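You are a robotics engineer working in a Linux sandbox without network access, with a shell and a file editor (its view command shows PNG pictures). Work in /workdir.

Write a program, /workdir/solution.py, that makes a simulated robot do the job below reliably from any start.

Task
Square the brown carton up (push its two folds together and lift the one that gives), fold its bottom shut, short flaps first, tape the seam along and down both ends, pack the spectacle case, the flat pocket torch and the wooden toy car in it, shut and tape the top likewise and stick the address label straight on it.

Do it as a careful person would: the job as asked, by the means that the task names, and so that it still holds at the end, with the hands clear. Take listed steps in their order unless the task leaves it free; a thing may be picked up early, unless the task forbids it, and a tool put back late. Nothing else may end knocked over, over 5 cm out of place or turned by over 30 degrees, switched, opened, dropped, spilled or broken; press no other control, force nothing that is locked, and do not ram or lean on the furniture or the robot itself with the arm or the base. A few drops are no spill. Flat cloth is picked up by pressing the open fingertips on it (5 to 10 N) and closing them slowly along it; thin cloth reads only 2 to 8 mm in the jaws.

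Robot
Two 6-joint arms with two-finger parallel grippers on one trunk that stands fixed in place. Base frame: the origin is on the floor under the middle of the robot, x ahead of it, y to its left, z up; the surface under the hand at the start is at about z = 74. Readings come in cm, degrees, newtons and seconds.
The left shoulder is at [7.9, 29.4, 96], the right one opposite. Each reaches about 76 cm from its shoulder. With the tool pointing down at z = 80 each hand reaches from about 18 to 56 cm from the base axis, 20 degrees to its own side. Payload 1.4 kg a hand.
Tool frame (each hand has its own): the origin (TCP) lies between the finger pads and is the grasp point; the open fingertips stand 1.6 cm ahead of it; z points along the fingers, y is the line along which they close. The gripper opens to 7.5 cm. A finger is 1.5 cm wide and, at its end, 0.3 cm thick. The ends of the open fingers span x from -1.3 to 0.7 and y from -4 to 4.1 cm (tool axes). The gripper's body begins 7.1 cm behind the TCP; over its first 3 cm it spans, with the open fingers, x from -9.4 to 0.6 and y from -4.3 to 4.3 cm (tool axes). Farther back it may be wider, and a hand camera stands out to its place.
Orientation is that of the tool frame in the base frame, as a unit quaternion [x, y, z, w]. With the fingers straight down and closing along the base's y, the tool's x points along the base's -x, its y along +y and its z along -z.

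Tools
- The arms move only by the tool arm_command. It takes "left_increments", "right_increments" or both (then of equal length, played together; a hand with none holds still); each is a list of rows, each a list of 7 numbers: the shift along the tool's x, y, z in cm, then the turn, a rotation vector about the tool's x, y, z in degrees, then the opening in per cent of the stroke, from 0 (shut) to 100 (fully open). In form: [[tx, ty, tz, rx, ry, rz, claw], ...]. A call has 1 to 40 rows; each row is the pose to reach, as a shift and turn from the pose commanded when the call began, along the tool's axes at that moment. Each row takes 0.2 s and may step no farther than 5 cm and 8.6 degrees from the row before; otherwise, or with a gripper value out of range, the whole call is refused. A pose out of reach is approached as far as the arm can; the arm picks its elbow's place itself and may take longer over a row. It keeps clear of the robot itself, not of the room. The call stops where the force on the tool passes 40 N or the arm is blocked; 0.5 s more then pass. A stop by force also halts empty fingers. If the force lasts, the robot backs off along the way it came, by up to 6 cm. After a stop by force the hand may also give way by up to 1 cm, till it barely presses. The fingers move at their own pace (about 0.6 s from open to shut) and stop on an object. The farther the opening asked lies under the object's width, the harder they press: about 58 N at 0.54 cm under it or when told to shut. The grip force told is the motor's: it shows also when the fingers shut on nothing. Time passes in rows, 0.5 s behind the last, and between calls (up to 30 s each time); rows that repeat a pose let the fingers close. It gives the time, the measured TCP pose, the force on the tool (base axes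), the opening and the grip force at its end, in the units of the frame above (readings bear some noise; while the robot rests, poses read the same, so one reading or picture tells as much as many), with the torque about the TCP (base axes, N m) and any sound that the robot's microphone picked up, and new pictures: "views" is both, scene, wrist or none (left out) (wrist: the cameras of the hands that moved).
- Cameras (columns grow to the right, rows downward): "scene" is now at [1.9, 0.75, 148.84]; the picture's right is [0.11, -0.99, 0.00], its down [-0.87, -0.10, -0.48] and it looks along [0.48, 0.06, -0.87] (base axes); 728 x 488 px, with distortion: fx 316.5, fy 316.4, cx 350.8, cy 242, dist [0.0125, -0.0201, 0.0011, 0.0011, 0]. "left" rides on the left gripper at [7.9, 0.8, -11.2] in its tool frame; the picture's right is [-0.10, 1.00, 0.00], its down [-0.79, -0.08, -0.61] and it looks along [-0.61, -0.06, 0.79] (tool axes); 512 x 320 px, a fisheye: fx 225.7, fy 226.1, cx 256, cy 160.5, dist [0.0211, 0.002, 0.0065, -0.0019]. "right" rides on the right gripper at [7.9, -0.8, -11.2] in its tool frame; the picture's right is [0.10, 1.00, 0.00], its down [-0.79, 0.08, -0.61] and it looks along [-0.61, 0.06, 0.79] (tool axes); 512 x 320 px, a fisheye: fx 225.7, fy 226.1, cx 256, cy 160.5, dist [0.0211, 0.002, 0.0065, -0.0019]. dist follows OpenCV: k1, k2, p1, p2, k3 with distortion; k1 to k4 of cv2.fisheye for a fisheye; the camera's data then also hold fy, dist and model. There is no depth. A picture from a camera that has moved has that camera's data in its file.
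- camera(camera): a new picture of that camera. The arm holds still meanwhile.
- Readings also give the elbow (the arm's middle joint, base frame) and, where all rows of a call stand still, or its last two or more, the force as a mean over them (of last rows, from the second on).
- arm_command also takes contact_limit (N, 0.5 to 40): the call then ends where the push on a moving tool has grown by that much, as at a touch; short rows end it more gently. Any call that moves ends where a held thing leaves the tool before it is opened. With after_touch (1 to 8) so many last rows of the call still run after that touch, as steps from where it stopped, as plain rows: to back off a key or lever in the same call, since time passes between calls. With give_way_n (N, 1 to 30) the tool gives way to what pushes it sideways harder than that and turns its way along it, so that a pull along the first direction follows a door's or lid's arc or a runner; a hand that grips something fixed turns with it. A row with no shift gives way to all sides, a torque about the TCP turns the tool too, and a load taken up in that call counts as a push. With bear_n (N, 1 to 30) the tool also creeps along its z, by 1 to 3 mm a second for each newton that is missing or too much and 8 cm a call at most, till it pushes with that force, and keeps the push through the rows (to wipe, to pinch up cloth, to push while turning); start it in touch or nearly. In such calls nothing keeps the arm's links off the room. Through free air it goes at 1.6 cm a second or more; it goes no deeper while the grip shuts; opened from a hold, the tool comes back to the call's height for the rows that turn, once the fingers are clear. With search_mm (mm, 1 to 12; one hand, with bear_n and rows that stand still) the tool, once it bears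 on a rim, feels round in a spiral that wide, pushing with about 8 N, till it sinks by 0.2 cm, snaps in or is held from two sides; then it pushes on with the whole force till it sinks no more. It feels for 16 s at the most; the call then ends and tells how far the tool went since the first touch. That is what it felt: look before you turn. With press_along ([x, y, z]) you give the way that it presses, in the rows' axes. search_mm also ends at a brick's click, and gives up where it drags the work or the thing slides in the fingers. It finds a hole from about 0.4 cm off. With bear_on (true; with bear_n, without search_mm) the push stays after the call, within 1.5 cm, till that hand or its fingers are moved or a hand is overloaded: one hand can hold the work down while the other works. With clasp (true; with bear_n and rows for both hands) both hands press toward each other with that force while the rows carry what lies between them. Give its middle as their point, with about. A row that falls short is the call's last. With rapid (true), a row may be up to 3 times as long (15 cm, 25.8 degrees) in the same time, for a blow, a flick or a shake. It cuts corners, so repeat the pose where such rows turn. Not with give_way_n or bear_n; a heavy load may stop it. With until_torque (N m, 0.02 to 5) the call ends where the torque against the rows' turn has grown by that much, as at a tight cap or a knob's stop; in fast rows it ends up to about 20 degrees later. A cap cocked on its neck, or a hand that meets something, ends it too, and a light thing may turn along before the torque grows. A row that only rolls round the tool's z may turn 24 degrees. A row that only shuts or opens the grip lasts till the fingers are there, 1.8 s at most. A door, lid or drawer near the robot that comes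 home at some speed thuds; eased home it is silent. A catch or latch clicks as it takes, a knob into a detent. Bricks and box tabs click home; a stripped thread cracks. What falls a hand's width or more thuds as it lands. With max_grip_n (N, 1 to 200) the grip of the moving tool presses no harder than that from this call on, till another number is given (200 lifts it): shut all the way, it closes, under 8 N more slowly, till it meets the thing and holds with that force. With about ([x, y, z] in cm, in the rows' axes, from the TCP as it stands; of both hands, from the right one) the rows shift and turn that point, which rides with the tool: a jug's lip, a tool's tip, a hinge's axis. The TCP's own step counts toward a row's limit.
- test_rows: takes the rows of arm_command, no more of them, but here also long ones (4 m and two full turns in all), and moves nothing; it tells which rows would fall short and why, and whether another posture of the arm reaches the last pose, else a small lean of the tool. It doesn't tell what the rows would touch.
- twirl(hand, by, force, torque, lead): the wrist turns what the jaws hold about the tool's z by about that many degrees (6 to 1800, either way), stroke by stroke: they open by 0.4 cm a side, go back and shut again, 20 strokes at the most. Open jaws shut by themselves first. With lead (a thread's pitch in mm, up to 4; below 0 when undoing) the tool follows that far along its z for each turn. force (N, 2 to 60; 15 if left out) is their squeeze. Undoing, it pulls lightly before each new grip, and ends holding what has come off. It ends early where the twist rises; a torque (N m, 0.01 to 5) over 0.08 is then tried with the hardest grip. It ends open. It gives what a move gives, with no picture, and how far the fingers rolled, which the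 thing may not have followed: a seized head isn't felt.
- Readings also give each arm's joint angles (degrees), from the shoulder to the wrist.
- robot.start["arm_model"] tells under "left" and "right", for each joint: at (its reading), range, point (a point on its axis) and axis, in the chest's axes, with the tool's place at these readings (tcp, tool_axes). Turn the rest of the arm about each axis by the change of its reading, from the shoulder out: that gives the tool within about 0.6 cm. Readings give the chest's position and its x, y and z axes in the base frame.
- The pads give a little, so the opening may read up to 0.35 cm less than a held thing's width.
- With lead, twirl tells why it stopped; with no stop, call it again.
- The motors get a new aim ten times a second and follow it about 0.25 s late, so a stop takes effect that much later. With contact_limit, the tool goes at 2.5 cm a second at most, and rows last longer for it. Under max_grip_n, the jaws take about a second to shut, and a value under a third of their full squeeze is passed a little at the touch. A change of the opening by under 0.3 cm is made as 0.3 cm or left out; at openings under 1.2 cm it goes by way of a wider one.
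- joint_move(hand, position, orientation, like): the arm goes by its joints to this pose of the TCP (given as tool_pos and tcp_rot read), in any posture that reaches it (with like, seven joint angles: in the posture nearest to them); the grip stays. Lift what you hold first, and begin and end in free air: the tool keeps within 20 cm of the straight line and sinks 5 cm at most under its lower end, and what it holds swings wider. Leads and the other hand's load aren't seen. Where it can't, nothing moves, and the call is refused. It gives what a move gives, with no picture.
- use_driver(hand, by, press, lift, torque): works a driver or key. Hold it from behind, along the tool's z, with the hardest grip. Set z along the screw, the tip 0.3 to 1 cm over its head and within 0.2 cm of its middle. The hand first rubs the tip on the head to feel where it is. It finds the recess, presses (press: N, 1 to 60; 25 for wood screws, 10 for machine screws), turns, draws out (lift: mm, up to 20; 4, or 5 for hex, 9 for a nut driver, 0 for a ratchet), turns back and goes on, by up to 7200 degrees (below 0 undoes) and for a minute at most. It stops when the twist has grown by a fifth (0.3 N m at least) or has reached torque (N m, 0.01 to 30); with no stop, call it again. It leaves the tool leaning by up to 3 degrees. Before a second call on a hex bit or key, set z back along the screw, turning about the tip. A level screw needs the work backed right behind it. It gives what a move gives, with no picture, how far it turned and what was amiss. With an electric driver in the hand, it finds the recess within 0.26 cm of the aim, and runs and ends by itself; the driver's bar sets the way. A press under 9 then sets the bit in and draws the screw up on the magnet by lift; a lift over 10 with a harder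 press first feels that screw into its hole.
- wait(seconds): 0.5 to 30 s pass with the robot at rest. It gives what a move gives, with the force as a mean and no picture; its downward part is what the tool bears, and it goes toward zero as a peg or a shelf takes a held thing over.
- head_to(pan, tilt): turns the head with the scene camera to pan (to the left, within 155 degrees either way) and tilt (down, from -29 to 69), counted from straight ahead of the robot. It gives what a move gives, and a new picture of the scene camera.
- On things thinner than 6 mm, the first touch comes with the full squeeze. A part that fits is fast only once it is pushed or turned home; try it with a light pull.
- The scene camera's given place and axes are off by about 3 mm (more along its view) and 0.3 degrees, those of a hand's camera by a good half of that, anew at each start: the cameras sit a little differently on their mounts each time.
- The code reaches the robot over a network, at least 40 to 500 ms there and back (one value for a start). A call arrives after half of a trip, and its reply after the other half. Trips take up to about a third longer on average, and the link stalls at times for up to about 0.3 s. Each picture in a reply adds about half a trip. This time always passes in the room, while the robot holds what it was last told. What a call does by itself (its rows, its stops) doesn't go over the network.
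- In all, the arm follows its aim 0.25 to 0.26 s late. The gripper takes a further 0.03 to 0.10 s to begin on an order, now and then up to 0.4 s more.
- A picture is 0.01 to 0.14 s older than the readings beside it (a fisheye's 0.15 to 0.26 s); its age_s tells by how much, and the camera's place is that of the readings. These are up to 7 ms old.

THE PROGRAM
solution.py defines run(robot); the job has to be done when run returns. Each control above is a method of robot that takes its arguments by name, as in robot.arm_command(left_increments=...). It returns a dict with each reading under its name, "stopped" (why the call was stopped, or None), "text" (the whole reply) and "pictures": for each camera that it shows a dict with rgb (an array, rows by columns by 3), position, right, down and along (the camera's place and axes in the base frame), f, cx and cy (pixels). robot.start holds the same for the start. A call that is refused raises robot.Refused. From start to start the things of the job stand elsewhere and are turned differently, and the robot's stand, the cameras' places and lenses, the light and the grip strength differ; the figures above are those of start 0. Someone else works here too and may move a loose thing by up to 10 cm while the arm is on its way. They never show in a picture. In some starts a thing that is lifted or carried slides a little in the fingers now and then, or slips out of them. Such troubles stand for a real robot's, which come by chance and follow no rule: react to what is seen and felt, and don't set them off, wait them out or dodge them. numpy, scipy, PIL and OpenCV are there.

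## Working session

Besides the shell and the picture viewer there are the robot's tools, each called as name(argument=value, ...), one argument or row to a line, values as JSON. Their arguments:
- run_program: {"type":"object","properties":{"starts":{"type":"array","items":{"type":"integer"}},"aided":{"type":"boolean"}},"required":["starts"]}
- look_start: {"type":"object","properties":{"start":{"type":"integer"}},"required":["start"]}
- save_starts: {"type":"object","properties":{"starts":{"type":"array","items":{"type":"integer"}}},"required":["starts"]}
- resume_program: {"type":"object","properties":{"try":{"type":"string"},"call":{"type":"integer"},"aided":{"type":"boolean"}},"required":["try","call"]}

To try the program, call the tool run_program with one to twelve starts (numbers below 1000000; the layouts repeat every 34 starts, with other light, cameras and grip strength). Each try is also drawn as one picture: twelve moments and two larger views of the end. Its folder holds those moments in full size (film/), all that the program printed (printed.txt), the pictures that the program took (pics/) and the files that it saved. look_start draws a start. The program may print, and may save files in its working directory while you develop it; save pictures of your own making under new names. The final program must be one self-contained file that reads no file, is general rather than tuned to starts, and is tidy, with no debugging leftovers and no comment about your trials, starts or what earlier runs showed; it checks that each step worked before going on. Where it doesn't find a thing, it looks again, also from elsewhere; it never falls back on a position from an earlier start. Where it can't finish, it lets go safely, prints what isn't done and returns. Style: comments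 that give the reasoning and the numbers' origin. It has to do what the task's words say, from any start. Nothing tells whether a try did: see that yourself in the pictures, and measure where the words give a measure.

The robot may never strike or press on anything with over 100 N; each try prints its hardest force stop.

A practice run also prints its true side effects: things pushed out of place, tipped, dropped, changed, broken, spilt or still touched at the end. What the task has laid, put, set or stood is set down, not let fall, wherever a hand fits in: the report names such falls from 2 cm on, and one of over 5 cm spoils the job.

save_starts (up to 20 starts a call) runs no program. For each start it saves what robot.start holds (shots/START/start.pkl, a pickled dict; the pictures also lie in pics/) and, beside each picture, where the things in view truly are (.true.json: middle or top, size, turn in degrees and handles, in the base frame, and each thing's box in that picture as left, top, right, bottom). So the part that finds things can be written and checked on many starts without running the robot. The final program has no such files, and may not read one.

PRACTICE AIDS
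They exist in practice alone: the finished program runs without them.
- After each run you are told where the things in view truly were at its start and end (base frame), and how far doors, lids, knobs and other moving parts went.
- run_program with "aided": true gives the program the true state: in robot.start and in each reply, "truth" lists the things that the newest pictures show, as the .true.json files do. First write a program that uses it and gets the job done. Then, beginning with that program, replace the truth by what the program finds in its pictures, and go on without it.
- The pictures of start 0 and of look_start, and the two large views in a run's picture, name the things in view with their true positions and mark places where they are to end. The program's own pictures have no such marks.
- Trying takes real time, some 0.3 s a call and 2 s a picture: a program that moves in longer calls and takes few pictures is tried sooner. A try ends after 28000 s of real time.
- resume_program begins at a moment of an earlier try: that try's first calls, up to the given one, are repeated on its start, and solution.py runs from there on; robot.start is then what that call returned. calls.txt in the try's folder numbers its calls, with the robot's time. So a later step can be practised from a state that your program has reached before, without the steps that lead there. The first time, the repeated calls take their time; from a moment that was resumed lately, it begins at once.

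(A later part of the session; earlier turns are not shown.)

```bash
cd /workdir && cat src/steps5.py src/dbg.py src/e40.py build show
```

```text
# ---------------------------------------------------------------- turning over
# Between two finger ends the carton swings as on an axle. This point of the end walls is about level with its centre of
# mass and nearer, so that the carton comes to hang with its far wall down once it is lifted by 5.5 cm.
AXLE, LIFT = vec(0, -4.2, -1.6), 8.0


def laid_over(carton, shift):
    """The carton after that quarter turn and a shift, seen from its open end."""
    T = turned(carton.T, carton.seam, -90, apply(carton.T, AXLE)) @ pose(0 * Z, rot(X, 180))
    return Carton(T, carton.shear, carton.lower, carton.upper).moved(shift).resting()


def squeezing(hand, T, force, carton):
    return loaded(hand, T, (-force * OUTWARD[hand] * carton.seam, apply(T, TIP)))


def clasp_plan(job, shift, skip=()):
    """The hands only shift, for the carton slides out between finger ends that turn. They keep out of its swing."""
    carton = job.carton
    swing = Block(carton.T @ pose(AXLE + 4 * Z), (LENGTH + 2 * CARD, 28, 36))

    def way(hand, pitch, inward, roll):
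        out = OUTWARD[hand] * X
        R = frame(cos(inward) * (cos(pitch) * Y - sin(pitch) * Z) - sin(inward) * out, x=-out) @ rot(Z, roll)
        T, out = carton.T @ tip_at(AXLE + out * (LENGTH / 2 + 0.9), R), OUTWARD[hand] * carton.seam
        held = [T, shifted(T, LIFT * Z), shifted(T, shift + 0.8 * Z)]
        if all(solve(hand, squeezing(hand, H, 18, carton))[1] > 2 for H in held):
            return [shifted(T, 3 * out), *held, shifted(held[-1], 4 * out + 2 * Z)]

    work = [[swing]] * 3 + [laid_over(carton, shift).blocks()] * 2
    return job.choose_both(way, [range(0, 91, 15), (25, 30, 35, 45, 60, 75), (0, 90, -90, 180)], opening=0, enough=2.5, work=work,
                           cost=lambda pitch, inward, roll: 0.01 * (75 - inward), skip=["carton", *skip])


def choose_lying_place(job):
    """How far to shift the carton so that it can be stood up again, were the loose things away. Reserves the room."""
    loose, best = ["tape gun", *GOODS], (-99, None, None)
    for along, across in sorted(itertools.product((0, -4, 4, 8), (0, 4, 8, 12)), key=lambda p: math.dist(p, (0, 4))):
        shift = along * job.carton.seam + across * job.carton.across
        cartons = carton_way(job, laid_over(job.carton, shift), loose)
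        spheres = np.vstack([filled(c.blocks()) for c in cartons[:-1]])
        score = min(room(spheres, job.others("carton", *loose) + TRUNK) - 0.5, job.inside_edge([cartons[0].middle]) - 7)
        plans = []
        for plan in (lambda: stand_plan(job, cartons, loose), lambda: clasp_plan(job, shift, loose)):
            if score > best[0]:
                plans.append(plan())
                score = min(score, plans[-1].score)
        if score > best[0]:
            ways = [("left", plans[0].way), *plans[1].way.items()]
            best = (score, shift, np.vstack([spheres, *[b for hand, way in ways for b in job.shapes(hand, way, 0)]]))
        if score > 0.5:
            break
    if best[1] is None:
        raise Failed("found no place to turn the carton over")
    job.reserve(best[2])
    return best[1]


def lay_over(job, shift, force):
    """Lifts the carton between the hands till it has swung round, and lays it on its far wall."""
    carton, plan = job.carton, feasible(clasp_plan(job, shift), "clasp the carton", -2)
    for hand in HANDS:
        job.opening[hand] = 0
        job.travel(hand, plan.way[hand][0])
    if still_there(job):
        stages = [(1, 0), (1, force), (1, force), (2, force), (3, force), (3, 0)]
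        job.glide(**{h: [squeezing(h, plan.way[h][i], push, carton) for i, push in stages] for h in HANDS}, step=0.7)
        job.glide(**{hand: plan.way[hand][-1:] for hand in HANDS}, step=1.5)
        job.put_carton(laid_over(carton, shift))


def turn_over(job):
    """A quarter turn between the hands, and another one by a flap."""
    shift = choose_lying_place(job)
    make_room(job)
    lay_over(job, shift, 18)
    job.reserve()
    see_again(job)
    job.park("right")
    stand_up(job)
    steer(job, "left")
    grip = inv(job.carton.hinge(1)) @ job.aim["left"]
    job.put_carton(job.carton.folded(1, 0))
    job.move("left", job.carton.hinge(1) @ grip, step=1.2, turn=4)
    off_flap(job, "left", 1)
    job.park("left")
    see_again(job)


# ---------------------------------------------------------------- packing
def in_carton(carton, along, across, height, tilt=0.0):
    """The hand pointing down into the carton with its camera toward the left end and its finger ends at that height over
    the bottom. It is 20.2 cm long, so it fits no other way. A tilt takes the finger ends toward the far wall."""
    p = carton.middle + along * carton.seam + across * carton.across + (height - HEIGHT / 2) * Z
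    return tip_at(p, rot(carton.seam, tilt) @ frame(-Z, x=-carton.seam))


def packing_way(carton, across, height, tilt, ease):
    """The hand goes in with room on the fingers' side. Then it shifts till they touch the flap there, which leaves all
    the spare 1.8 cm to the camera, whatever the errors. Over the carton it leans as far as the arm's reach asks."""
    rim = HEIGHT + FLAP
    return [in_carton(carton, -0.5, 0, rim + 3.5, ease), in_carton(carton, -0.5, 0, rim - 4, ease / 3),
            in_carton(carton, -0.5, 0, rim - 8.5), in_carton(carton, 2.0, 0, rim - 8.5), in_carton(carton, 1.6, 0, height + 6),
            in_carton(carton, 1.4, across, height + 4.5, tilt), in_carton(carton, 1.4, across, height + 1, tilt)]


# Where each thing goes: how far from the middle toward the far wall, on how high a bed, and the hand's tilt. The hand is
# too long to reach the carton's ends, so there are two lanes only and the torch lies on the case.
PACKING = {"spectacle case": (3.7, 0, 10), "wooden toy car": (-3.7, 0, -10), "flat pocket torch": (3.4, 3.4, 3)}


def shows_inside(job, name):
    sight = job.look("right")
    mouth = prism(job.carton.T, oblong(LENGTH - 2, WIDTH - 2), -3, 0)
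    return np.count_nonzero(sight.mask(GOODS[name][0]) & (sight.draw([mouth]) > 0)) > 150


def within_reach(job, name, place):
    """Whether the right hand can take a good there from straight above, as it has to for packing."""
    return any(plan.score > 0.3 for plan in good_grips(job, name, place, "right", upright=True))


@again_if_lost
def pack_good(job, name):
    def grip(place):
        return "right", feasible(max(good_grips(job, name, place, "right", upright=True), default=Plan(-99, None, None),
                                     key=lambda plan: plan.score), "reach the " + name).way

    for _ in range(3):
        if not within_reach(job, name, job.places[name]):
            move_good(job, name, partial(within_reach, job, name))
    job.park("left")
    take_good(job, name, grip)
    across, bed, tilt = PACKING[name]
    for _ in range(4):
        plan = feasible(job.choose("right", lambda ease: packing_way(job.carton, across, bed + 1.3, tilt, ease), [range(0, 31, 6)],
                                   cost=lambda ease: 0.04 * ease, enough=2.0, opening=job.width("right"), skip=["carton"]),
                        "reach into the carton")
        job.travel("right", plan.way[0], step=3, turn=6)
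        if still_there(job):
            break
    job.settle({"right": plan.way[0]}, turn=True)
    job.move("right", *[job.ahead("right", T) for T in plan.way[1:3]], step=1.5, turn=4)
    job.move("right", *[job.ahead("right", T) for T in plan.way[3:]], step=1.2, turn=4)
    if TRACE: probe(job, 'inside')
    job.feel(["right"], -Z, farthest=2.2)
    if TRACE: probe(job, 'down')
    job.jaws("right", job.width("right") + (1.0 if name != "wooden toy car" else 1.4), max_grip_n=200)
    job.load["right"] = job.load["right"][:0]
    job.move("right", *plan.way[-2:-4:-1], in_carton(job.carton, 1.2, 0, 11), *plan.way[1::-1], step=1.5, turn=4)
    if not shows_inside(job, name):
        raise Failed("the %s does not show in the carton" % name)


def pack(job):
    """The car may go in at any time, so it goes first if it lies at hand or where the others have to be passed on."""
    case, car, torch = PACKING
    for name in (case, torch, car):
        for blocking in (car, torch):
            if (name not in job.places or within_reach(job, name, job.places[name])
                    or moving_plan(job, name, partial(within_reach, job, name)).score > -1):
                break
            if blocking == car and car in job.places:
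                pack_good(job, car)
            elif blocking == torch != name:
                move_good(job, torch, lambda place: place[1, 3] > 22)
        if name in job.places:
            pack_good(job, name)

import pickle, json, time, os, sys, itertools, traceback
np.set_printoptions(precision=1, suppress=True, linewidth=170)
VERBOSE=False; DRY=False; TRUTH={}; LOG=[]; KEEP={}; RESUME=None; JOB=[]
def snapshot(s): return pickle.dumps(({k:v for k,v in vars(s).items() if k not in('robot','now')},KEEP)) if False else pickle.dumps((plain({k:v for k,v in vars(s).items() if k not in('robot','now','random')}),plain(KEEP)))
def plain(v):
    if isinstance(v,Block): return ('#B',v.T,v.half*2)
    if isinstance(v,Carton): return ('#C',v.T,v.shear,v.upper,v.lower)
    if isinstance(v,dict): return {k:plain(x) for k,x in v.items()}
    if isinstance(v,list): return [plain(x) for x in v]
    return v
def unplain(v):
    if isinstance(v,tuple) and v and isinstance(v[0],str) and v[0] in('#B','#C'): return (Block if v[0]=='#B' else Carton)(*v[1:])
    if isinstance(v,dict): return {k:unplain(x) for k,x in v.items()}
    if isinstance(v,list): return [unplain(x) for x in v]
    return v
_note=Arms.note
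def note(s,r):
    if r.get('truth') and (r.get('pictures') or {}).get('scene') is not None:
        for k in [k for k,v in TRUTH.items() if 'now' in v]: del TRUTH[k]
    for t in r.get('truth') or []: TRUTH[t['name'].replace('brown carton ','')]=t
    LOG.append({k:v for k,v in r.items() if k!='pictures'})
    if 'heard:' in r.get('text',''):
        heard=r['text'].split('heard:')[1].split('\n')[0].strip()
        if heard.replace('rip','').strip(', ') not in('','nothing'): print('   heard',len(LOG)-1,heard[:60])
    return _note(s,r)
Arms.note=note
def mark(tag):
    s=JOB[0]; LOG[-1]['job']=snapshot(s); LOG[-1]['known']=dict(TRUTH); LOG[-1]['tag']=tag
    print(f"== {tag} #{len(LOG)-1} t{s.now['t']:.0f} cpu{time.process_time():.0f}")
_play=Arms.play
def play(s,paths,**k):
    for h,p in paths.items():
        m=min(solve(h,T)[1] for T in p)
        if m<-1: print('  !! margin',len(LOG),h,round(m,1),solve(h,min(p,key=lambda T:solve(h,T)[1]))[0].round(),[f.name for f in traceback.extract_stack() if f.name not in('play','glide','move','jaws','follow','travel','settle')][-1])
    try: _play(s,paths,**k)
    finally:
        r=s.now; LOG[-1]['job']=snapshot(s)
        notes=[l for l in r['text'].split('\n') if l and not any(l.startswith(w) for w in('t:','left_','right_','chest','head pan','left joints allow','right joints allow','stops so far','heard'))]
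        for h,p in paths.items():
            M=s.at(h); LOG[-1][h+'_cmd']=p[-1]
            if VERBOSE or r['stopped'] or notes: print(f"#{len(LOG)-1} t{r['t']:.0f} {h[0]}",M[:3,3].round(1),'e',(M[:3,3]-p[-1][:3,3]).round(1),round(gap(M,p[-1])[1]),'F',s.force(h).round(),'w',s.width(h),(r['stopped'] or '')[:90],' | '.join(notes)[:140])
Arms.play=play
_init=Job.__init__
def init(s,robot):
    _init(s,robot); JOB[:]=[s]
    if RESUME:
        import base64,zlib
        R=pickle.loads(zlib.decompress(base64.b64decode(RESUME))); TRUTH.update(R['truth'])
        j,k=pickle.loads(R['job']); vars(s).update(unplain(j)); KEEP.update(unplain(k))
    LOG[-1].update(job=snapshot(s),known=dict(TRUTH))
Job.__init__=init
WHY={}
def why(s,hand,way,opening=None,skip=(),work=None,mates=None,**k):
    out=[]; held=len(s.load[hand])
    for i,(T,w) in enumerate(zip(way,np.broadcast_to(opening,len(way)))):
        q,m=solve(hand,T); j=np.minimum(q-Q_LO,Q_HI-q); out.append((m/5,i,'q%d=%d'%(j.argmin(),q[j.argmin()]) if j.min()<=m+1e-6 else 'reach'))
        b=s.shape(hand,q,w); rest=np.delete(b[held:],FINGER_ENDS,0); ids=np.delete(np.arange(len(b)-held),FINGER_ENDS)
        for n,ks in s.blocks.items():
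            if n not in skip: out.append((room(b,ks),i,n))
        out.append((own_room(hand,b),i,'own')); out.append((2.5*((rest[:,2]-rest[:,3]).min()-TABLE),i,'table'))
        for n,blk in enumerate(work[i] if work else()):
            d=blk.distance(rest[:,:3])-rest[:,3]; out.append((2.5*d.min(),i,'work%d/ball%d'%(n,ids[d.argmin()])))
        if mates: out.append((apart(b,mates[i])-ARMS_APART,i,'mate'))
    return '%s %s@%d=%.1f'%(hand[0],*min(out)[:0:-1],min(out)[0])
_choose=Arms.choose
def choose(s,hand,make,choices,cost=None,enough=3.0,**k):
    p=_choose(s,hand,make,choices,cost,enough,**k)
    if p.way: WHY[id(p.way)]=(p.way,why(s,hand,p.way,**k))
    return p
Arms.choose=choose
_feasible=feasible
def feasible(plan,what,least=-1.0):
    ways=plan.way.values() if isinstance(plan.way,dict) else [plan.way]
    if isinstance(plan.way,np.ndarray): return (print('  plan',round(float(plan.score),1),what,'()',plan.choice[0],plan.way[:2,3]) if VERBOSE or DRY or plan.score<0 or KEEP.get('plans') else 0) or _feasible(plan,what,least)
    if VERBOSE or DRY or plan.score<0 or KEEP.get('plans'): print('  plan',round(float(plan.score),1),what,tuple(plan.choice.values()) if isinstance(plan.choice,dict) else plan.choice,*[WHY.get(id(w),'--')[1] for w in ways])
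    return _feasible(plan,what,least)
def state(tag=''):
    t=TRUTH; c=t.get('brown carton',{})
    g=lambda k:round(t[k]['now']) if k in t else '-'
    if c: print('   TRUTH',tag,c.get('centre'),c.get('yaw'),c.get('tilt'),'walls',*[g(k+' wall') for k in('left','back','right')],'bot',*[g(k+' bottom flap') for k in('left','right','front','back')],'top',*[g(k+' top flap') for k in('left','right','front','back')])
def see(job,tag=''):
    if not DRY: job.look(); state(tag)
_see=Job.see_carton
def see_carton(s,guess,*a,**k):
    K=_see(s,guess,*a,**k); c=TRUTH.get('brown carton')
    if K is None: print('   carton not seen')
    elif c:
        e=min([K.side(i)[0]+.17*K.side(i)[2]-c['centre'] for i in(1,3)],key=np.linalg.norm); w=[TRUTH[n]['now'] for n in('left wall','right wall') if n in TRUTH]
        print('   seen',K.middle,round(bearing(K.seam)),round(K.shear),'moved',(K.middle-guess.middle)[:2],'err',e,round(wrap(bearing(K.seam)-c['yaw'],180)),'true shear',w[:1],'tilt',c['tilt'])
    return K
Job.see_carton=see_carton
def traced(f):
    def g(job,*a,**k):
        r=f(job,*a,**k)
        if KEEP.get('plans'): see(job)
        mark(f.__name__ if f.__name__!='repeated' else 'moved '+a[0]); return r
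    return g
for _n in 'bend_right_flap iron_right_flap push_left_flap spread_near_flap hold_short_flaps finish_long_flap draw_tape move_good move_gun slide_carton square_up stand_up set_square shut_end tape_seam lay_over turn_over pack_good stick_label'.split():
    if _n in globals(): globals()[_n]=traced(globals()[_n])
TRACE=False
def true_roller(job,seam):
    if DRY or TRACE<2: return ''
    job.look(); g=TRUTH.get('blue tape gun'); G=job.at('right')@inv(TAPING_GRIP); d=vec(*g['centre'])-apply(G,[-14.15,5,0]); return vec(d@seam.way,d@cross(seam.way,Z),d[2])
def dry_patch():
    def roller(s,job):
        p=(job.aim['right']@inv(TAPING_GRIP))[:3,3]-s.top; a,z=p@s.way,p[2]
        return (a,1.2) if z>1.3 or abs(a)<8 and z>0 else (END*np.sign(a),z)
    Seam.roller=roller; _d=draw_tape; globals().update(shows_inside=lambda job,name:True,tape_shows=lambda job:True,draw_tape=lambda job:_d(job) or True)
def finish():
    pickle.dump(LOG,open('log.pkl','wb')); print(' '*2600)
def run(robot):
    job=Job(robot)
    try: main(job)
    except Exception as e:
        print('FAILED',repr(e),[f'{f.name}:{f.lineno}' for f in traceback.extract_tb(e.__traceback__)[2:] if f.name not in('g','repeated','feasible','play','glide','move')]); KEEP['failed']=repr(e)
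    if not DRY: job.call('head_to',pan=150,tilt=-20); finish()
def probe(job,tag=''):
    see(job,tag)
    for h in HANDS: print('      ',h[0],'tip',job.tip(h),'lag',job.tip(h)-apply(job.aim[h],TIP),'F',job.force(h).round())
def main(job):
    job.search(*KINDS); job.bench=choose_bench(job); mark('survey')
    square_up(job); job.park('right'); stand_up(job); set_square(job); ready_gun(job)
    shut_end(job); tape_seam(job); turn_over(job)
    pack(job)
    shut_end(job); tape_seam(job); return_gun(job)
#!/bin/bash
# ./build e9 [RUN CALL] -> dev solution (with the commanded state of that moment)
cd /workdir; (cat src/geo.py src/model.py src/arms.py src/see.py $(ls src/steps*.py 2>/dev/null) src/dbg.py src/$1.py; [ -n "$2" ] && python3 tools/resume.py $2 "$3") > solution.py; python3 -m py_compile solution.py
#!/bin/bash
# ./show RUN(prefix) [width] [lines]
for d in /workdir/runs/$1*; do echo "## $(basename $d)"; grep -v '^ *$' $d/printed.txt | cut -c1-${2:-170} | tail -${3:-40}; done
```

```bash
cd /workdir && cat src/see.py
```

```text
# ---------------------------------------------------------------- seeing
# Colours as log(red / green) and log(blue / green), less those of the table. That cancels the
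# light and the camera's cast: what is left varies by about 0.03.
TINTS = {"table": (0, 0), "card": (0.4, -0.16), "tape": (0.6, -0.5), "red": (0.98, 0.28), "blue": (-0.22, 0.55),
         "lime": (-0.6, -0.5), "grey": (0.17, 0.17), "floor": (0.7, 0)}


def log_colours(rgb):
    c = np.log(cv2.GaussianBlur(rgb, (0, 0), 0.8).astype(np.float32) + 4)
    return np.dstack([c[..., 0] - c[..., 1], c[..., 2] - c[..., 1], c[..., 1]])


def table_colour(rgb):
    """The colour of the dull green table, or None if hardly any of it shows."""
    c = log_colours(rgb)
    green = (np.abs(c[..., 0] + 0.18) < 0.15) & (np.abs(c[..., 1] + 0.3) < 0.2)
    return np.median(c[green], 0) if green.mean() > 0.03 else None


def corners(block):
    return apply(block.T, np.array(list(itertools.product((-1, 1), repeat=3))) * block.half)


def prism(T, outline, low, high):
    """The points of an outline in the xy plane of T, at two heights."""
    return apply(T, [[x, y, z] for x, y in outline for z in (low, high)])


def oblong(length, width, round_by=0.0):
    return [(i * (length / 2 - a), j * (width / 2 - b)) for i in (-1, 1) for j in (-1, 1)
            for a, b in ((round_by, 0), (0, round_by))]


def circle(x, y, radius):
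    return [(x + radius * cos(a), y + radius * sin(a)) for a in range(0, 360, 20)]


def lying(x, y, yaw):
    return pose([x, y, TABLE], rot(Z, yaw))


def grown(mask, by):
    return cv2.dilate(mask.astype(np.uint8), cv2.getStructuringElement(cv2.MORPH_ELLIPSE, (2 * by + 1,) * 2)) > 0


class Sight(View):
    """A view whose pixels are sorted by colour. Things are found by fitting their outlines to these."""

    def __init__(self, pic, table):
        super().__init__(pic)
        c = log_colours(self.rgb) - table
        self.light = c[..., 2]
        self.kinds = np.argmin([np.hypot(c[..., 0] - a, c[..., 1] - b) for a, b in TINTS.values()], 0)
        # The fingers are so dark that their tint means nothing.
        self.kinds[self.light < -2.0] = list(TINTS).index("grey")

    def mask(self, *names):
        return np.isin(self.kinds, [list(TINTS).index(name) for name in names])

    def draw(self, solids, window=None, zoom=1):
        """The silhouette of convex solids, each given by its points, within a window (x, y, width, height)."""
        x, y, w, h = window or (0, 0, *self.kinds.shape[::-1])
        canvas = np.zeros((h * zoom, w * zoom), np.uint8)
        px = ((self.project(np.vstack(solids)) - (x, y) + 0.5) * zoom - 0.5) * 16
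        for part in np.split(px.round().astype(np.int32), np.cumsum([len(s) for s in solids])[:-1]):
            cv2.fillConvexPoly(canvas, cv2.convexHull(part), 1, shift=4)
        return canvas

    def behind(self, spheres, margin=1.5):
        """The pixels that these balls may cover."""
        cube = np.array([unit(d) for d in itertools.product((-1, 0, 1), repeat=3) if any(d)])
        ahead = [b for b in spheres if (b[:3] - self.T[:3, 3]) @ self.T[:3, 2] > b[3] + margin]
        return self.draw([b[:3] + (b[3] + margin) * cube for b in ahead]) > 0 if ahead else self.kinds < 0

    def blobs(self, mask, z, least):
        """The middles, on the level z, of the three largest patches that cover at least so many square cm."""
        _, _, stats, middles = cv2.connectedComponentsWithStats(mask.astype(np.uint8))
        found = []
        for i in 1 + np.argsort(-stats[1:, 4])[:3]:
            p = self.on_plane(middles[i], z * Z)[0]
            if stats[i, 4] * (np.linalg.norm(p - self.T[:3, 3]) / self.K[0, 0]) ** 2 > least:
                found.append(p)
        return found

    def fit(self, score, solids, starts, spread):
        """The parameters whose silhouette gathers the most score (1 for the thing, -1 against it, 0 unknown).

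        The search begins at the best of the starts; what the picture leaves open stays there. Also gives
        the shares of the silhouette that speak for it and against it.
        """
        score, spread = score.astype(np.float32), np.asarray(spread, float)
        start = np.asarray(max(starts, key=lambda p: score[self.draw(solids(*p)) > 0].sum()), float)
        window = cv2.boundingRect(grown(self.draw(solids(*start)), 25).astype(np.uint8))
        x, y, w, h = window
        if not w:
            return start, 0.0, 1.0
        zoom = 3 if w * h < 12000 else 2
        fine = cv2.resize(score[y:y + h, x:x + w], None, fx=zoom, fy=zoom)

        def loss(p):
            inside = self.draw(solids(*p), window, zoom)
            return 5 * np.sum(((p - start) / spread) ** 2) - cv2.mean(fine, inside)[0] * cv2.countNonZero(inside) / zoom**2

        best = start
        for size in (1, -0.5, 0.25):
            simplex = np.vstack([best, best + np.diag(spread * size)])
            options = dict(initial_simplex=simplex, xatol=0.05, fatol=0.5, maxfev=70 * len(start))
            best = minimize(loss, best, method="Nelder-Mead", options=options).x
        inside = fine[self.draw(solids(*best), window, zoom) > 0]
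        return (best, np.mean(inside > 0.5), np.mean(inside < -0.5)) if len(inside) else (start, 0.0, 1.0)

    def search(self, score, solids, seeds, yaws, least):
        """The pose on the table of a thing whose solids(pose) lie round one of the seeds, or None."""
        for p in seeds:
            found, share, against = self.fit(score, lambda *place: solids(lying(*place)),
                                             [(p[0], p[1], yaw) for yaw in yaws], (2, 2, 12))
            if share > least and against < 0.12:
                return lying(*found)
        return None

    def table(self):
        """The outline of the table top in the base frame."""
        solid = cv2.morphologyEx(self.mask("table").astype(np.uint8), cv2.MORPH_OPEN, np.ones((7, 7)))
        hull = cv2.convexHull(cv2.findNonZero(solid))
        return cv2.convexHull(self.on_plane(hull[:, 0], TABLE * Z)[:, :2].astype(np.float32))


# The things to pack: colour and size.
GOODS = {"spectacle case": ("red", (14.8, 5.2, 3.4)), "wooden toy car": ("lime", (9.6, 4.9, 3.8)),
         "flat pocket torch": ("blue", (10.0, 5.0, 3.0))}


def good_solids(name, T):
    length, width, height = GOODS[name][1]
    if name == "wooden toy car":  # a low body between the wheels, with a cabin on it
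        return [prism(T, oblong(9.2, 3.2), 1.0, 2.3), prism(T, oblong(3.4, 2.8), 2.3, height - 0.2)]
    return [prism(T, oblong(length, width, 0.7), 0.4, height - 0.4)]


def find_good(name, sight, allowed):
    own = sight.mask(GOODS[name][0]) & allowed
    seeds = sight.blobs(own, TABLE + 2, 12)
    return sight.search(own * 1.0 - sight.mask("table"), partial(good_solids, name), seeds, range(0, 180, 15), 0.45)


# The tape gun's frame has its origin in the roller, x from the handle toward the roller, y to the side
# of the roll, and z along the roller. Sizes from the pictures.
ROLLER, ROLL, ROLL_RADIUS, HANDLE_Y, GUN_HALF = 1.2, vec(-10.45, 5.75, 0), 5.3, 3.2, 2.9
GUN_WEIGHT, GUN_MIDDLE = 4.5, vec(-13, 4.5, 0)


def gun_solids(G):
    handle = [(x - 23.05, y + HANDLE_Y) for x, y in oblong(13.1, 2.2)]
    return [prism(G, circle(*ROLL[:2], ROLL_RADIUS), -2.45, 2.45), prism(G, handle, -1.6, 1.6)]


def gun_blocks(G):
    return [Block(G @ pose([-8, 5, 0]), (18, 12.5, 5.8)), Block(G @ pose([-23, HANDLE_Y, 0]), (13, 2.4, 3.4))]


def find_gun(sight, allowed):
    own = sight.mask("tape", "blue") & allowed
    from_roll = pose(GUN_HALF * Z - ROLL)
    seeds = sight.blobs(sight.mask("tape") & allowed, TABLE + 4, 25)
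    T = sight.search(own * 1.0 - sight.mask("table"), lambda T: gun_solids(T @ from_roll), seeds, range(0, 360, 10), 0.6)
    return None if T is None else T @ from_roll


def flat_solids(T):
    return [prism(T, oblong(LENGTH + WIDTH, HEIGHT + 2 * FLAP - 0.3), 0.1, 1.1)]


def find_flat_carton(sight, allowed):
    """The middle of the flat carton, with x along its walls toward the robot's right."""
    own = sight.mask("card") & allowed
    seeds = sight.blobs(own, TABLE + 1, 300)
    return sight.search(own * 1.0 - sight.mask("table"), flat_solids, seeds, range(-170, -9, 10), 0.5)


# The label, with x toward its yellow head, lies on top of its feeder and juts out at the other end.
LABEL, FEEDER = (11.4, 7.6), (11.8, 12.0, 7.5)


def label_solids(T):
    return [prism(T, oblong(*LABEL), 0, 0)]


def feeder_blocks(label):
    return [Block(label @ pose([2.6, 0, -FEEDER[2] / 2]), FEEDER), Block(label, (*LABEL, 0.2))]


def find_label(sight, allowed):
    z = TABLE + FEEDER[2]
    white = sight.mask("grey") & (sight.light > 0.15) & allowed
    head = sight.mask("tape") & grown(white, 6)
    # Closing the mask fills the print in.
    own = ~grown(~grown(white | head, 3), 3)
    for p in sight.blobs(head, z, 2):
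        def solids(T):
            return [prism(T @ pose([-4.7, 0, 0]), oblong(*LABEL), FEEDER[2], FEEDER[2])]
        T = sight.search(own * 2.0 - 1, solids, [p], range(0, 360, 10), 0.85)
        if T is not None:
            return T @ pose([-4.7, 0, FEEDER[2]])
    return None


# The leaflet stands like a roof, with x pointing away from the robot: its width, front foot, ridge and back foot.
LEAFLET, FOOT, RIDGE, BACK = 42.0, vec(-10.4, 0, 0), vec(5.3, 0, 26.5), vec(8.9, 0, 0)


def leaflet_solids(T):
    return [apply(T, [p + side * LEAFLET / 2 * Y for side in (-1, 1) for p in (FOOT, RIDGE, BACK)])]


def leaflet_blocks(T):
    return [Block(T @ pose((p + RIDGE) / 2, frame(RIDGE - p, y=Y)), (0.6, LEAFLET, np.linalg.norm(RIDGE - p)))
            for p in (FOOT, BACK)]


def find_leaflet(sight, allowed):
    own = (sight.mask("grey") & (sight.light > 0.1) | sight.mask("card", "tape")) & allowed
    seeds = sight.blobs(own, TABLE + 3, 150)
    return sight.search(own * 1.0 - sight.mask("table"), leaflet_solids, seeds, range(-40, 41, 10), 0.1)


def upright_blocks(size, T):
    return [Block(T @ pose(size[2] / 2 * Z), size)]


# For each thing: how it is found, its outline for the cameras and its room for the arms. They are looked
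# for in this order, since the later ones share colours with the earlier ones.
Kind = namedtuple("Kind", "find solids blocks")
KINDS = {"carton": Kind(find_flat_carton, flat_solids, partial(upright_blocks, (LENGTH + WIDTH, HEIGHT + 2 * FLAP, 1.2))),
         "tape gun": Kind(find_gun, gun_solids, gun_blocks),
         **{name: Kind(partial(find_good, name), partial(good_solids, name), partial(upright_blocks, size))
            for name, (_, size) in GOODS.items()},
         "leaflet": Kind(find_leaflet, leaflet_solids, leaflet_blocks),
         "label": Kind(find_label, label_solids, feeder_blocks)}
```

View /workdir/start0/pics/000_scene.png

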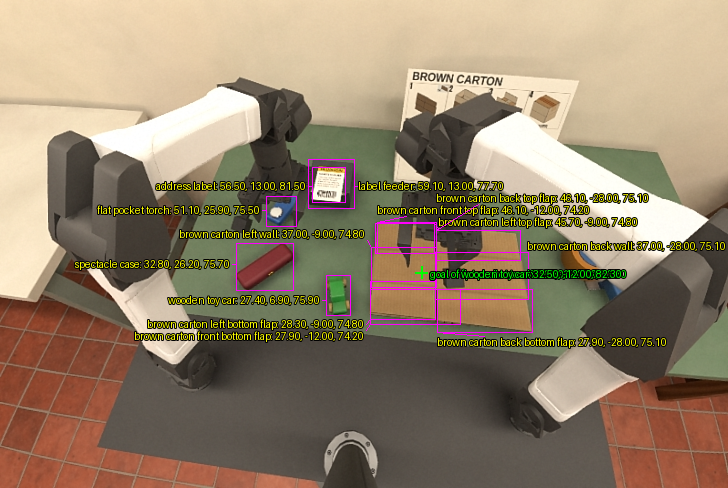

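```bash
cd /workdir && ./show 066 200 60; cat tools/dry.py tools/st.py tools/lg.py
```

```text
## 066_start0
== survey #3 t8 cpu1
== moved wooden toy car #14 t27 cpu2
== moved tape gun #25 t42 cpu2
#38 t58 l [35.8  2.  76.1] e [-7.   0.6 -0.1] 11 F [-0.  4.  8.] w 0.0 stopped in row 9 (left hand): the force on the tool passed its limit at 41 N (the readings stopped in row 9 (left hand): the forc
#38 t58 r [ 37.1 -38.6  75.2] e [-12.8  -1.    0.2] 10 F [ 1. -1. -2.] w 0.0 stopped in row 9 (left hand): the force on the tool passed its limit at 41 N (the readings stopped in row 9 (left hand): th
FAILED Stopped('a move was stopped: stopped in row 9 (left hand): the force on the tool passed its limit at 41 N (the readings are from after the stop); the commanded pose is now the measured one') ['
## 066_start14
== survey #3 t9 cpu1
   seen [ 49.9 -24.   74.8] -96 3 moved [-0.6 -4.6] err [ 0.7  0.2 -0. ] 0 true shear [2.0] tilt 0
== moved tape gun #41 t79 cpu2
   seen [ 49.6 -27.3  74.7] -95 3 moved [-0.5 -4.9] err [ 0.7  0.2 -0. ] 0 true shear [2.0] tilt 0
   seen [ 49.8 -26.4  79.5] -93 40 moved [-0.  -0.7] err [ 0.8  0.1 -0. ] 0 true shear [40.3] tilt 0
== square_up #89 t171 cpu4
   seen [ 49.7 -26.3  79.6] -93 41 moved [-0.   0.1] err [ 0.8  0.1 -0. ] 0 true shear [40.3] tilt 0
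== stand_up #95 t191 cpu5
   seen [ 45.6 -18.9  87. ] -58 51 moved [-0.4 -3. ] err [ 1.5  0.7 -1.7] -6 true shear [49.1] tilt 97
   seen [ 47.6 -23.6  87. ] -54 86 moved [ 0.6 -1. ] err [ 0.9  0.2 -0. ] 0 true shear [85.9] tilt 90
== set_square #110 t236 cpu7
== bend_right_flap #118 t262 cpu7
   seen [ 47.9 -24.2  87. ] -54 84 moved [ 0.4 -0.6] err [ 1.   0.1 -0. ] 0 true shear [83.8] tilt 90
== iron_right_flap #123 t283 cpu7
   seen [ 48.2 -23.8  87. ] -56 90 moved [0.2 0.4] err [ 1.1 -0.1 -0. ] 0 true shear [87.5] tilt 90
   seen [ 49.2 -23.6  87. ] -57 90 moved [1.  0.1] err [ 1.3 -0.5 -0.2] 0 true shear [86.2] tilt 90
   seen [ 47.  -22.7  87. ] -57 90 moved [ 0.  -0.1] err [ 1.2 -0.4 -0. ] -1 true shear [86.2] tilt 90
== push_left_flap #134 t313 cpu9
   seen [ 46.5 -21.9  87. ] -55 90 moved [-0.5  0.9] err [ 1.  -0.1 -0.2] 0 true shear [87.2] tilt 90
== spread_near_flap #142 t328 cpu9
   seen [ 46.2 -22.2  87. ] -55 90 moved [-0.3 -0.4] err [ 1.1 -0.2 -0.2] -1 true shear [86.1] tilt 90
== hold_short_flaps #145 t338 cpu9
== finish_long_flap #153 t368 cpu10
   seen [ 48.  -20.5  87. ] -46 90 moved [1.8 1.7] err [ 0.9  0.  -0. ] 0 true shear [87.7] tilt 90
== finish_long_flap #162 t395 cpu10
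== shut_end #166 t405 cpu10
   seen [ 44.9 -25.7  87. ] -37 90 moved [-3.1 -5.2] err [ 0.6  0.1 -0. ] 1 true shear [89.6] tilt 90
  !! margin 181 right -1.5 [-23.  61. -76.  75.  70. -52.] draw_tape
  !! margin 189 left -4.3 [ 92.   7. -19.  92.  -2.  10.] draw_tape
#189 t456 l [  6.4  56.5 107.3] e [ 1.7 -1.2 -1.6] 0 F [ 0. -1. -1.] w 3.1  left hand out of reach, approached as far as the arm can: row 4 (row 4: joint 4 at its end (1 is at the shoulder); short by 
== draw_tape #208 t504 cpu11
   carton not seen
   carton not seen
FAILED Failed('lost sight of the carton') ['tape_seam:1889', 'see_again:1537']
## 066_start3
== survey #3 t8 cpu1
   seen [ 46.9 -23.3  79.5] -90 40 moved [ 0.  -0.3] err [-0.1  0.2 -0. ] 0 true shear [39.5] tilt 0
== square_up #23 t46 cpu2
   seen [ 46.9 -23.3  79.5] -90 40 moved [-0.  0.] err [-0.1  0.2 -0. ] 0 true shear [39.5] tilt 0
   seen [ 52.6 -23.3  79.9] -86 44 moved [5.7 0. ] err [-0.   0.2 -0. ] 0 true shear [43.6] tilt 0
#33 t65 l [ 35.7 -27.3  85.9] e [-0.2 -0.1  0.3] 5 F [-1.  2.  3.] w 7.49  left hand out of reach, approached as far as the arm can: row 7 (row 7: the arm would meet the robot's body; short by 0.3 cm 
   seen [ 52.6 -23.3  79.9] -86 44 moved [-0.  0.] err [-0.   0.2 -0. ] 0 true shear [43.6] tilt 0
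#35 t67 l [ 41.9 -26.6  85.8] e [-0.1  0.2 -0.4] 1 F [-1.  1. -1.] w 7.49  the left forearm leant on something, up to 7 N
== stand_up #37 t76 cpu3
   seen [ 46.3 -16.   87. ] -59 31 moved [1.4 0.9] err [ 0.2  0.1 -0.2] -2 true shear [29.9] tilt 92
  plan -2.2 take the near flap (8, 15, 1) r mate@0=-1.9
FAILED Failed('found no way to take the near flap') ['set_square:1562', 'take_near_flap:1522']
## 066_start8
== survey #3 t8 cpu1
== moved flat pocket torch #16 t33 cpu1
#17 t40 l [55.4  1.8 83.1] e [4.2 3.7 1.6] 8 F [11. 12.  6.] w 0.0  left hand out of reach, approached as far as the arm can: row 29 (row 29: the arm would meet the other arm; short by 3.7 cm and 5.0 
#18 t42 r [36.8  2.3 82.3] e [-14.8  49.2   0.8] 40 F [-12. -13.  -6.] w 0.0  right hand out of reach, approached as far as the arm can: row 1 (row 1: the arm would meet the other arm; short by 0.9 cm
#20 t48 l [ 10.2  52.9 106.7] e [ 0.8 -0.9  2.8] 4 F [ 0.  1. -0.] w 0.0  left hand out of reach, approached as far as the arm can: row 25 (row 25: joint 4 at its end (1 is at the shoulder); short by 
#31 t73 l [50.8 -3.5 76.6] e [-0.3 -0.3  0.1] 1 F [ 2. -1. -0.] w 0.0 stopped in row 6 (right hand): the force on the tool passed its limit at 43 N (the reading stopped in row 6 (right hand): the forc
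#31 t73 r [ 52.3 -45.6  75.8] e [ 0.7  0.5 -1. ] 4 F [-1. -3.  9.] w 0.0 stopped in row 6 (right hand): the force on the tool passed its limit at 43 N (the reading stopped in row 6 (right hand): the f
FAILED Stopped('a move was stopped: stopped in row 6 (right hand): the force on the tool passed its limit at 43 N (the readings are from after the stop); the commanded pose is now the measured one') [
# offline run of solution.py with a perfect robot and perception: ./py tools/dry.py [-v] layouts...
import sys,pickle,glob,os,copy,time,io,contextlib,numpy as np
from scipy.spatial.transform import Rotation as Rot
F=pickle.load(open('/workdir/view/found.pkl','rb')); src=open('/workdir/solution.py').read()
st0=pickle.load(open(glob.glob('/workdir/runs/040_start0/log.pkl')[0],'rb'))[0]
NAMES={'carton':'brown carton','tape gun':'blue tape gun','leaflet':'carton leaflet','label':'address label'}
def one(n):
    g={}; exec(src,g); g['DRY']=True; g['VERBOSE']='-vv' in sys.argv
    class R:
        class Refused(Exception): pass
        def __init__(s): s.s={k:v for k,v in st0.items() if k not in('pictures','truth')}; s.s['text']=''; s.s['stopped']=None; s.start=dict(s.s); s.calls=0
        def arm_command(s,**k):
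            job=g['JOB'][0]; s.calls+=1
            for h in('left','right'):
                rows=k.get(h+'_increments')
                if rows:
                    r=rows[-1]; T=job.aim[h]@g['pose'](r[:3],g['from_rotvec'](r[3:6])); m=len(rows); last=np.eye(4)
                    for row in rows:
                        M=g['pose'](row[:3],g['from_rotvec'](row[3:6])); d,a=g['gap'](last,M); last=M; assert d<=5 and a<=8.6,(d,a)
                    s.s[h+'_tool_pos']=list(T[:3,3]); s.s[h+'_tcp_rot']=list(Rot.from_matrix(T[:3,:3]).as_quat())
                    f=sys._getframe(); w=.3
                    while f:
                        if f.f_code.co_name=='take': w=sum(f.f_locals['widths'])/2
                        f=f.f_back
                    s.s[h+'_grip_width']=r[6]*.075 if r[6] else (s.s[h+'_grip_width'] if len(job.load[h]) else w)
            s.s['t']+=m*.2+.8; return dict(s.s)
        def __getattr__(s,n): return lambda **k:dict(s.s)
    J=g['Job']; slid=[]; _sl=g['slide_carton']
    g['slide_carton']=lambda job,goal:(_sl(job,goal),slid.append(goal))
    def look(s,*a,**k): s.outline=F[n]['outline']; s.robot.calls+=1
    def find(s,name,sight):
        if name not in s.places: s.put(name,slid[-1] if name=='carton' and slid else F[n][NAMES.get(name,name)])
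        return True
    def see_carton(s,guess,*a,**k): s.put_carton(guess); return guess
    J.look,J.find,J.see_carton=look,find,see_carton
    if 'dry_patch' in g: g['dry_patch']()
    r=R(); out=io.StringIO(); t=time.time()
    with contextlib.redirect_stdout(out): g['run'](r)
    lines=out.getvalue().split('\n')
    if not any(a.startswith('-v') for a in sys.argv):
        lim=float(os.environ.get('LIM',0.3))
        lines=[l for l in lines if l.startswith(('FAILED','  !!')) or l.startswith('  plan') and float(l.split()[1])<lim]
    b=g['JOB'][0].bench
    return f"{n}: t{r.s['t']:.0f} calls {r.calls} cpu {time.time()-t:.0f} bench {b[0,3]:.0f} {b[1,3]:.0f} {g['bearing'](b[:3,0]):.0f} moves {out.getvalue().count('== moved')}"+''.join(f" slid {T[0,3]:.0f} {T[1,3]:.0f} {g['bearing'](T[:3,0]):.0f}" for T in slid)+''.join('\n   '+l.strip()[:170] for l in lines if l.strip())
os.chdir('/tmp')
ns=[int(a) for a in sys.argv[1:] if a[0]!='-'] or range(34)
from multiprocessing import Pool
import re,collections
agg=collections.OrderedDict(); heads=[]
with Pool(2) as p:
    for n,o in zip(ns,p.imap(one,ns)):
        if any(a.startswith('-v') for a in sys.argv): print(o,flush=True); continue
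        L=o.split('\n'); heads.append(re.sub(r' calls \d+| bench| t\d+','',L[0]))
        for l in L[1:]:
            l=l.strip()
            if l.startswith('plan'): w=l.split(); key=' '.join(w[2:]).split(' (')[0]+' '+' '.join(re.findall(r'[lr] [a-zA-Z0-9/ =-]+@\d+',l.split(')')[-1])); key=re.sub(r'=-?\d+','',key); v=w[1]
            elif l.startswith('!!'): w=l.split(); key='margin '+w[3]+' '+w[-1]; v=w[4]
            else: key=l.split(" ['")[0][:90]+' '+l.split(" ['")[-1][-50:]; v=''
            agg.setdefault(key,[]).append(f'{n}:{v}' if v else str(n))
if '-h' in sys.argv: print(' | '.join(heads))
for k,v in agg.items(): print(k,'=>',' '.join(v[:8]),f'(+{len(v)-8})' if len(v)>8 else '')
# exec(open('tools/st.py').read()); job=load('063','lay_gun_down')
import pickle,glob
exec(open('/workdir/solution.py').read().split("RESUME='")[0].split("RESUME=b")[0])
def load(run,tag=None):
    d=glob.glob(f'/workdir/runs/{run}*')[0]; L=pickle.load(open(d+'/log.pkl','rb'))
    if tag is None: i=len(L)-1
    elif isinstance(tag,int): i=tag
    else: i=[j for j,l in enumerate(L) if l.get('tag')==tag][-1]
    snap=[l['job'] for l in L[:i+1] if 'job' in l][-1]
    class R: start=[l for l in L[:i+1] if 'left_tool_pos' in l][-1]
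    job=Job(R); j,k=pickle.loads(snap); vars(job).update(unplain(j)); return job
# ./py tools/lg.py RUN [i j]: tips, tool z, commands and forces of a run's log
import sys,pickle,glob,numpy as np
exec(open('/workdir/src/geo.py').read()); TIP=vec(-0.3,0,1.6); np.set_printoptions(precision=1,suppress=True,linewidth=200)
L=pickle.load(open(glob.glob(f'/workdir/runs/{sys.argv[1]}*')[0]+'/log.pkl','rb'))
a,b=(int(sys.argv[2]),int(sys.argv[3])) if len(sys.argv)>3 else (0,len(L))
for i in range(a,min(b+1,len(L))):
    r=L[i]
    for h in HANDS:
        if h+'_cmd' in r:
            T=pose(r[h+'_tool_pos'],Rot.from_quat(r[h+'_tcp_rot']).as_matrix()); C=r[h+'_cmd']; z=T[:3,2]
            print(i,f"t{r['t']:.0f}",h[0],'tip',apply(T,TIP),'lag',apply(T,TIP)-apply(C,TIP),'az %.0f p %.0f'%(bearing(z),90-acos(-z[2])),'y',T[:3,1],'F',np.round(r[h+'_ft_force']),'w',r[h+'_grip_width'],r.get('tag',''))
```

```bash
cd /workdir && ./py tools/lg.py 066_start0 27 38 | cut -c1-150; echo; ./py tools/lg.py 066_start14 6 32 | cut -c1-150; ls -la --time-style=full-iso runs/066* | head -20
```

```text
27 t47 r tip [ 37.5 -41.8  80.2] lag [ 0.2 -0.1 -0. ] az 73 p 59 y [-0.1  0.9  0.5] F [-0. -1.  0.] w 0.0 
29 t49 l tip [36.9  1.6 75.6] lag [-0.1 -0.1  0. ] az -59 p 54 y [ 0.2  0.9 -0.5] F [-0.  1.  1.] w 0.0 
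29 t49 r tip [ 37.1 -41.6  75.6] lag [-0.1  0.  -0. ] az 75 p 58 y [-0.1  0.9  0.5] F [-1.  1.  0.] w 0.0 
30 t50 l tip [36.9  1.6 75.4] lag [-0.1 -0.   0.1] az -59 p 54 y [ 0.2  0.9 -0.5] F [0. 1. 1.] w 0.0 
30 t50 r tip [ 37.1 -41.6  75.4] lag [-0.2  0.   0. ] az 75 p 58 y [-0.1  0.9  0.5] F [-2.  1.  1.] w 0.0 
31 t51 l tip [36.9  1.7 75.1] lag [-0.1  0.   0.1] az -59 p 54 y [ 0.2  0.9 -0.5] F [-0. -0.  1.] w 0.0 
31 t51 r tip [ 37.1 -41.6  75. ] lag [-0.1 -0.   0. ] az 75 p 58 y [-0.1  0.9  0.5] F [-0.  2.  1.] w 0.0 
32 t52 l tip [36.8  1.7 74.9] lag [-0.2  0.   0.2] az -59 p 54 y [ 0.2  0.9 -0.5] F [-1.  2.  7.] w 0.0 
32 t52 r tip [ 37.1 -41.6  74.7] lag [-0.1 -0.  -0. ] az 75 p 58 y [-0.1  0.9  0.5] F [-1.  0.  1.] w 0.0 
33 t52 r tip [ 37.1 -41.7  74.4] lag [-0.1 -0.   0. ] az 75 p 58 y [-0.1  0.9  0.5] F [-1.  1.  1.] w 0.0 
34 t53 r tip [ 37.1 -41.7  74.2] lag [-0.1 -0.   0. ] az 75 p 58 y [-0.1  0.9  0.5] F [-0. -0.  1.] w 0.0 
35 t54 r tip [ 37.2 -41.6  73.9] lag [-0.  0.  0.] az 75 p 58 y [-0.1  0.9  0.5] F [-2.  1.  0.] w 0.0 
36 t55 r tip [ 37.1 -41.6  73.7] lag [-0.1 -0.   0.1] az 75 p 58 y [-0.1  0.9  0.5] F [-1.  1.  4.] w 0.0 
37 t56 r tip [ 37.1 -41.6  73.6] lag [-0.1  0.1  0.4] az 75 p 58 y [-0.1  0.9  0.5] F [-1. -1.  8.] w 0.0 
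38 t58 l tip [36.6  1.3 74.8] lag [-7.1  0.6 -0.2] az -56 p 60 y [ 0.1  0.9 -0.4] F [-0.  4.  8.] w 0.0 
38 t58 r tip [ 37.6 -37.7  74. ] lag [-12.7  -1.    0.2] az 77 p 56 y [-0.1  0.8  0.5] F [ 1. -1. -2.] w 0.0 

7 t21 l tip [52.8  0.7 75.7] lag [ 0.  -0.   0.2] az -79 p 59 y [ 0.2  0.9 -0.5] F [ 0. -0. -0.] w 0.0 
7 t21 r tip [ 48.2 -42.6  75.6] lag [-0.  -0.   0.1] az 67 p 59 y [-0.5  0.8  0.3] F [-1.  1.  2.] w 0.0 
8 t22 l tip [52.8  0.8 75.4] lag [0.  0.  0.3] az -79 p 59 y [ 0.2  0.9 -0.5] F [ 1. -0.  2.] w 0.0 
8 t22 r tip [ 48.2 -42.6  75.4] lag [ 0.  -0.1  0.2] az 67 p 59 y [-0.5  0.8  0.3] F [-1. -0.  2.] w 0.0 
9 t23 l tip [52.8  0.8 75.1] lag [0.  0.1 0.2] az -79 p 59 y [ 0.2  0.9 -0.5] F [-2.  0.  1.] w 0.0 
9 t23 r tip [ 48.2 -42.6  75. ] lag [ 0.  -0.   0.2] az 67 p 59 y [-0.5  0.8  0.3] F [0. 0. 1.] w 0.0 
10 t24 l tip [52.8  0.7 74.8] lag [0.  0.  0.3] az -79 p 59 y [ 0.2  0.9 -0.5] F [-1. -0.  1.] w 0.0 
10 t24 r tip [ 48.2 -42.6  74.8] lag [-0.  -0.   0.3] az 67 p 59 y [-0.5  0.8  0.3] F [ 1. -1.  1.] w 0.0 
11 t24 l tip [52.8  0.7 74.5] lag [ 0.1 -0.   0.3] az -79 p 59 y [ 0.2  0.9 -0.5] F [-1.  1.  1.] w 0.0 
11 t24 r tip [ 48.2 -42.6  74.4] lag [-0.  -0.   0.1] az 67 p 59 y [-0.5  0.8  0.3] F [-2.  1.  2.] w 0.0 
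12 t25 l tip [52.8  0.8 74.2] lag [0.1 0.  0.2] az -79 p 59 y [ 0.2  0.9 -0.5] F [-0. -0.  1.] w 0.0 
12 t25 r tip [ 48.1 -42.6  74.3] lag [-0.1 -0.   0.4] az 67 p 59 y [-0.5  0.8  0.3] F [-2. -0.  6.] w 0.0 
13 t26 l tip [52.8  0.8 73.9] lag [0.1 0.1 0.2] az -79 p 59 y [ 0.2  0.9 -0.5] F [-2.  1.  1.] w 0.0 
13 t26 r tip [ 48.1 -42.6  74.3] lag [-0.1  0.   0.6] az 67 p 59 y [-0.5  0.8  0.3] F [-2. -1. 10.] w 0.0 
14 t27 l tip [52.8  0.8 73.6] lag [0.1 0.1 0.3] az -79 p 59 y [ 0.2  0.9 -0.5] F [-2.  1.  2.] w 0.0 
15 t28 l tip [52.7  0.6 73.6] lag [-0.1 -0.1  0.6] az -80 p 58 y [ 0.2  0.8 -0.5] F [-2.  2.  4.] w 0.0 
16 t29 l tip [52.6  0.6 73.6] lag [-0.1 -0.1  0.8] az -81 p 57 y [ 0.2  0.8 -0.5] F [0. 2. 8.] w 0.0 
17 t30 l tip [52.5 -0.3 73.9] lag [-0.   0.   0.1] az -80 p 58 y [ 0.2  0.8 -0.5] F [-1.  0.  1.] w 0.0 
17 t30 r tip [ 48.2 -41.8  75. ] lag [ 0.1 -0.1 -0.2] az 67 p 59 y [-0.5  0.8  0.3] F [ 2. -0. -1.] w 0.0 
18 t31 l tip [52.5 -0.4 73.9] lag [-0.  -0.1  0.2] az -80 p 58 y [ 0.2  0.8 -0.5] F [ 0. -0. -0.] w 0.0 
18 t31 r tip [ 48.2 -41.8  75.1] lag [ 0.  -0.1 -0.2] az 67 p 59 y [-0.5  0.8  0.3] F [ 2. -2. -1.] w 0.0 
19 t32 l tip [52.4 -0.3 73.8] lag [-0.2 -0.   0.1] az -80 p 58 y [ 0.2  0.8 -0.5] F [ 2. -1. -0.] w 0.0 
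19 t32 r tip [ 48.2 -41.8  75.1] lag [ 0.  -0.1 -0.3] az 67 p 59 y [-0.5  0.8  0.3] F [ 2. -1. -2.] w 0.0 
20 t34 l tip [52.3 -2.6 74. ] lag [ 0.2  1.7 -0.9] az -80 p 58 y [ 0.2  0.8 -0.5] F [2. 7. 0.] w 0.0 
20 t34 r tip [ 48.2 -39.4  75.5] lag [ 0.2 -1.9 -0.6] az 69 p 58 y [-0.5  0.8  0.4] F [ 0. -7.  2.] w 0.0 
22 t45 l tip [52.3 -3.2 74.1] lag [ 0.1 -0.   0.1] az -84 p 50 y [ 0.2  0.8 -0.6] F [-1.  1.  0.] w 0.0 
22 t45 r tip [ 50.2 -19.5  90.6] lag [-0.1  0.1  0.1] az 69 p 57 y [-0.5  0.8  0.4] F [ 0. -1.  0.] w 0.0 
23 t48 l tip [52.3 -2.7 73.8] lag [ 0.  -0.1  0.1] az -79 p 58 y [ 0.2  0.8 -0.5] F [ 3. -2. -0.] w 0.0 
23 t48 r tip [ 48.6 -36.1  84.7] lag [-0.2  0.   0.1] az 67 p 59 y [-0.5  0.8  0.3] F [-3.  1. -0.] w 0.0 
24 t50 l tip [50.8  0.4 80.6] lag [ 0.2  0.1 -0.1] az -79 p 58 y [ 0.2  0.9 -0.5] F [ 4. -0. -1.] w 0.0 
24 t50 r tip [ 46.3 -39.1  91.4] lag [-0.1 -0.1 -0.2] az 68 p 58 y [-0.5  0.8  0.3] F [-0.  0. -1.] w 0.0 
26 t56 l tip [  9.6  54.5 102.2] lag [ 0.2  0.1 -0.1] az 80 p 80 y [-1.   0.1 -0. ] F [ 0. -1.  0.] w 0.0 
27 t60 r tip [  9.5 -54.4 102.2] lag [ 0.1 -0.  -0.1] az -80 p 80 y [1.  0.1 0. ] F [ 0. -1.  1.] w 0.0 
29 t64 r tip [ 52.  -51.8  80. ] lag [-0.1 -0.1  0.1] az -5 p 60 y [ 0.1  1.  -0. ] F [-2.  1.  1.] w 7.49 
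31 t65 r tip [ 49.  -51.7  79.8] lag [-0.1 -0.  -0.1] az -4 p 60 y [ 0.1  1.  -0. ] F [ 3. -1. -2.] w 7.49 
runs/066_start0:
total 2924
drwxr-xr-x   4 agent agent    4096 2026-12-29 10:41:18.105077157 +0000 .
drwxr-xr-x 100 agent agent    4096 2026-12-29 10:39:58.301074240 +0000 ..
-rw-r--r--   1 agent agent     823 1970-01-01 00:00:00.000000000 +0000 calls.txt
drwxr-xr-x   2 agent agent    4096 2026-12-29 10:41:18.097077157 +0000 film
-rw-r--r--   1 agent agent 1358677 1970-01-01 00:00:00.000000000 +0000 film.png
-rw-r--r--   1 agent agent 1503520 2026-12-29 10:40:58.073227526 +0000 log.pkl
drwxr-xr-x   2 agent agent    4096 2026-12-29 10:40:58.059625097 +0000 pics
-rw-r--r--   1 agent agent    3540 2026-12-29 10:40:58.073227526 +0000 printed.txt
-rw-r--r--   1 agent agent  102241 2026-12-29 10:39:57.037721764 +0000 solution.py

runs/066_start14:
total 5524
drwxr-xr-x   4 agent agent    4096 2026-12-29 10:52:27.013101605 +0000 .
drwxr-xr-x 100 agent agent    4096 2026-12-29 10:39:58.301074240 +0000 ..
-rw-r--r--   1 agent agent    4958 1970-01-01 00:00:00.000000000 +0000 calls.txt
drwxr-xr-x   2 agent agent    4096 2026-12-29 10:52:26.989101604 +0000 film
-rw-r--r--   1 agent agent 1486895 1970-01-01 00:00:00.000000000 +0000 film.png
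-rw-r--r--   1 agent agent 4026756 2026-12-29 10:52:14.101101133 +0000 log.pkl
```

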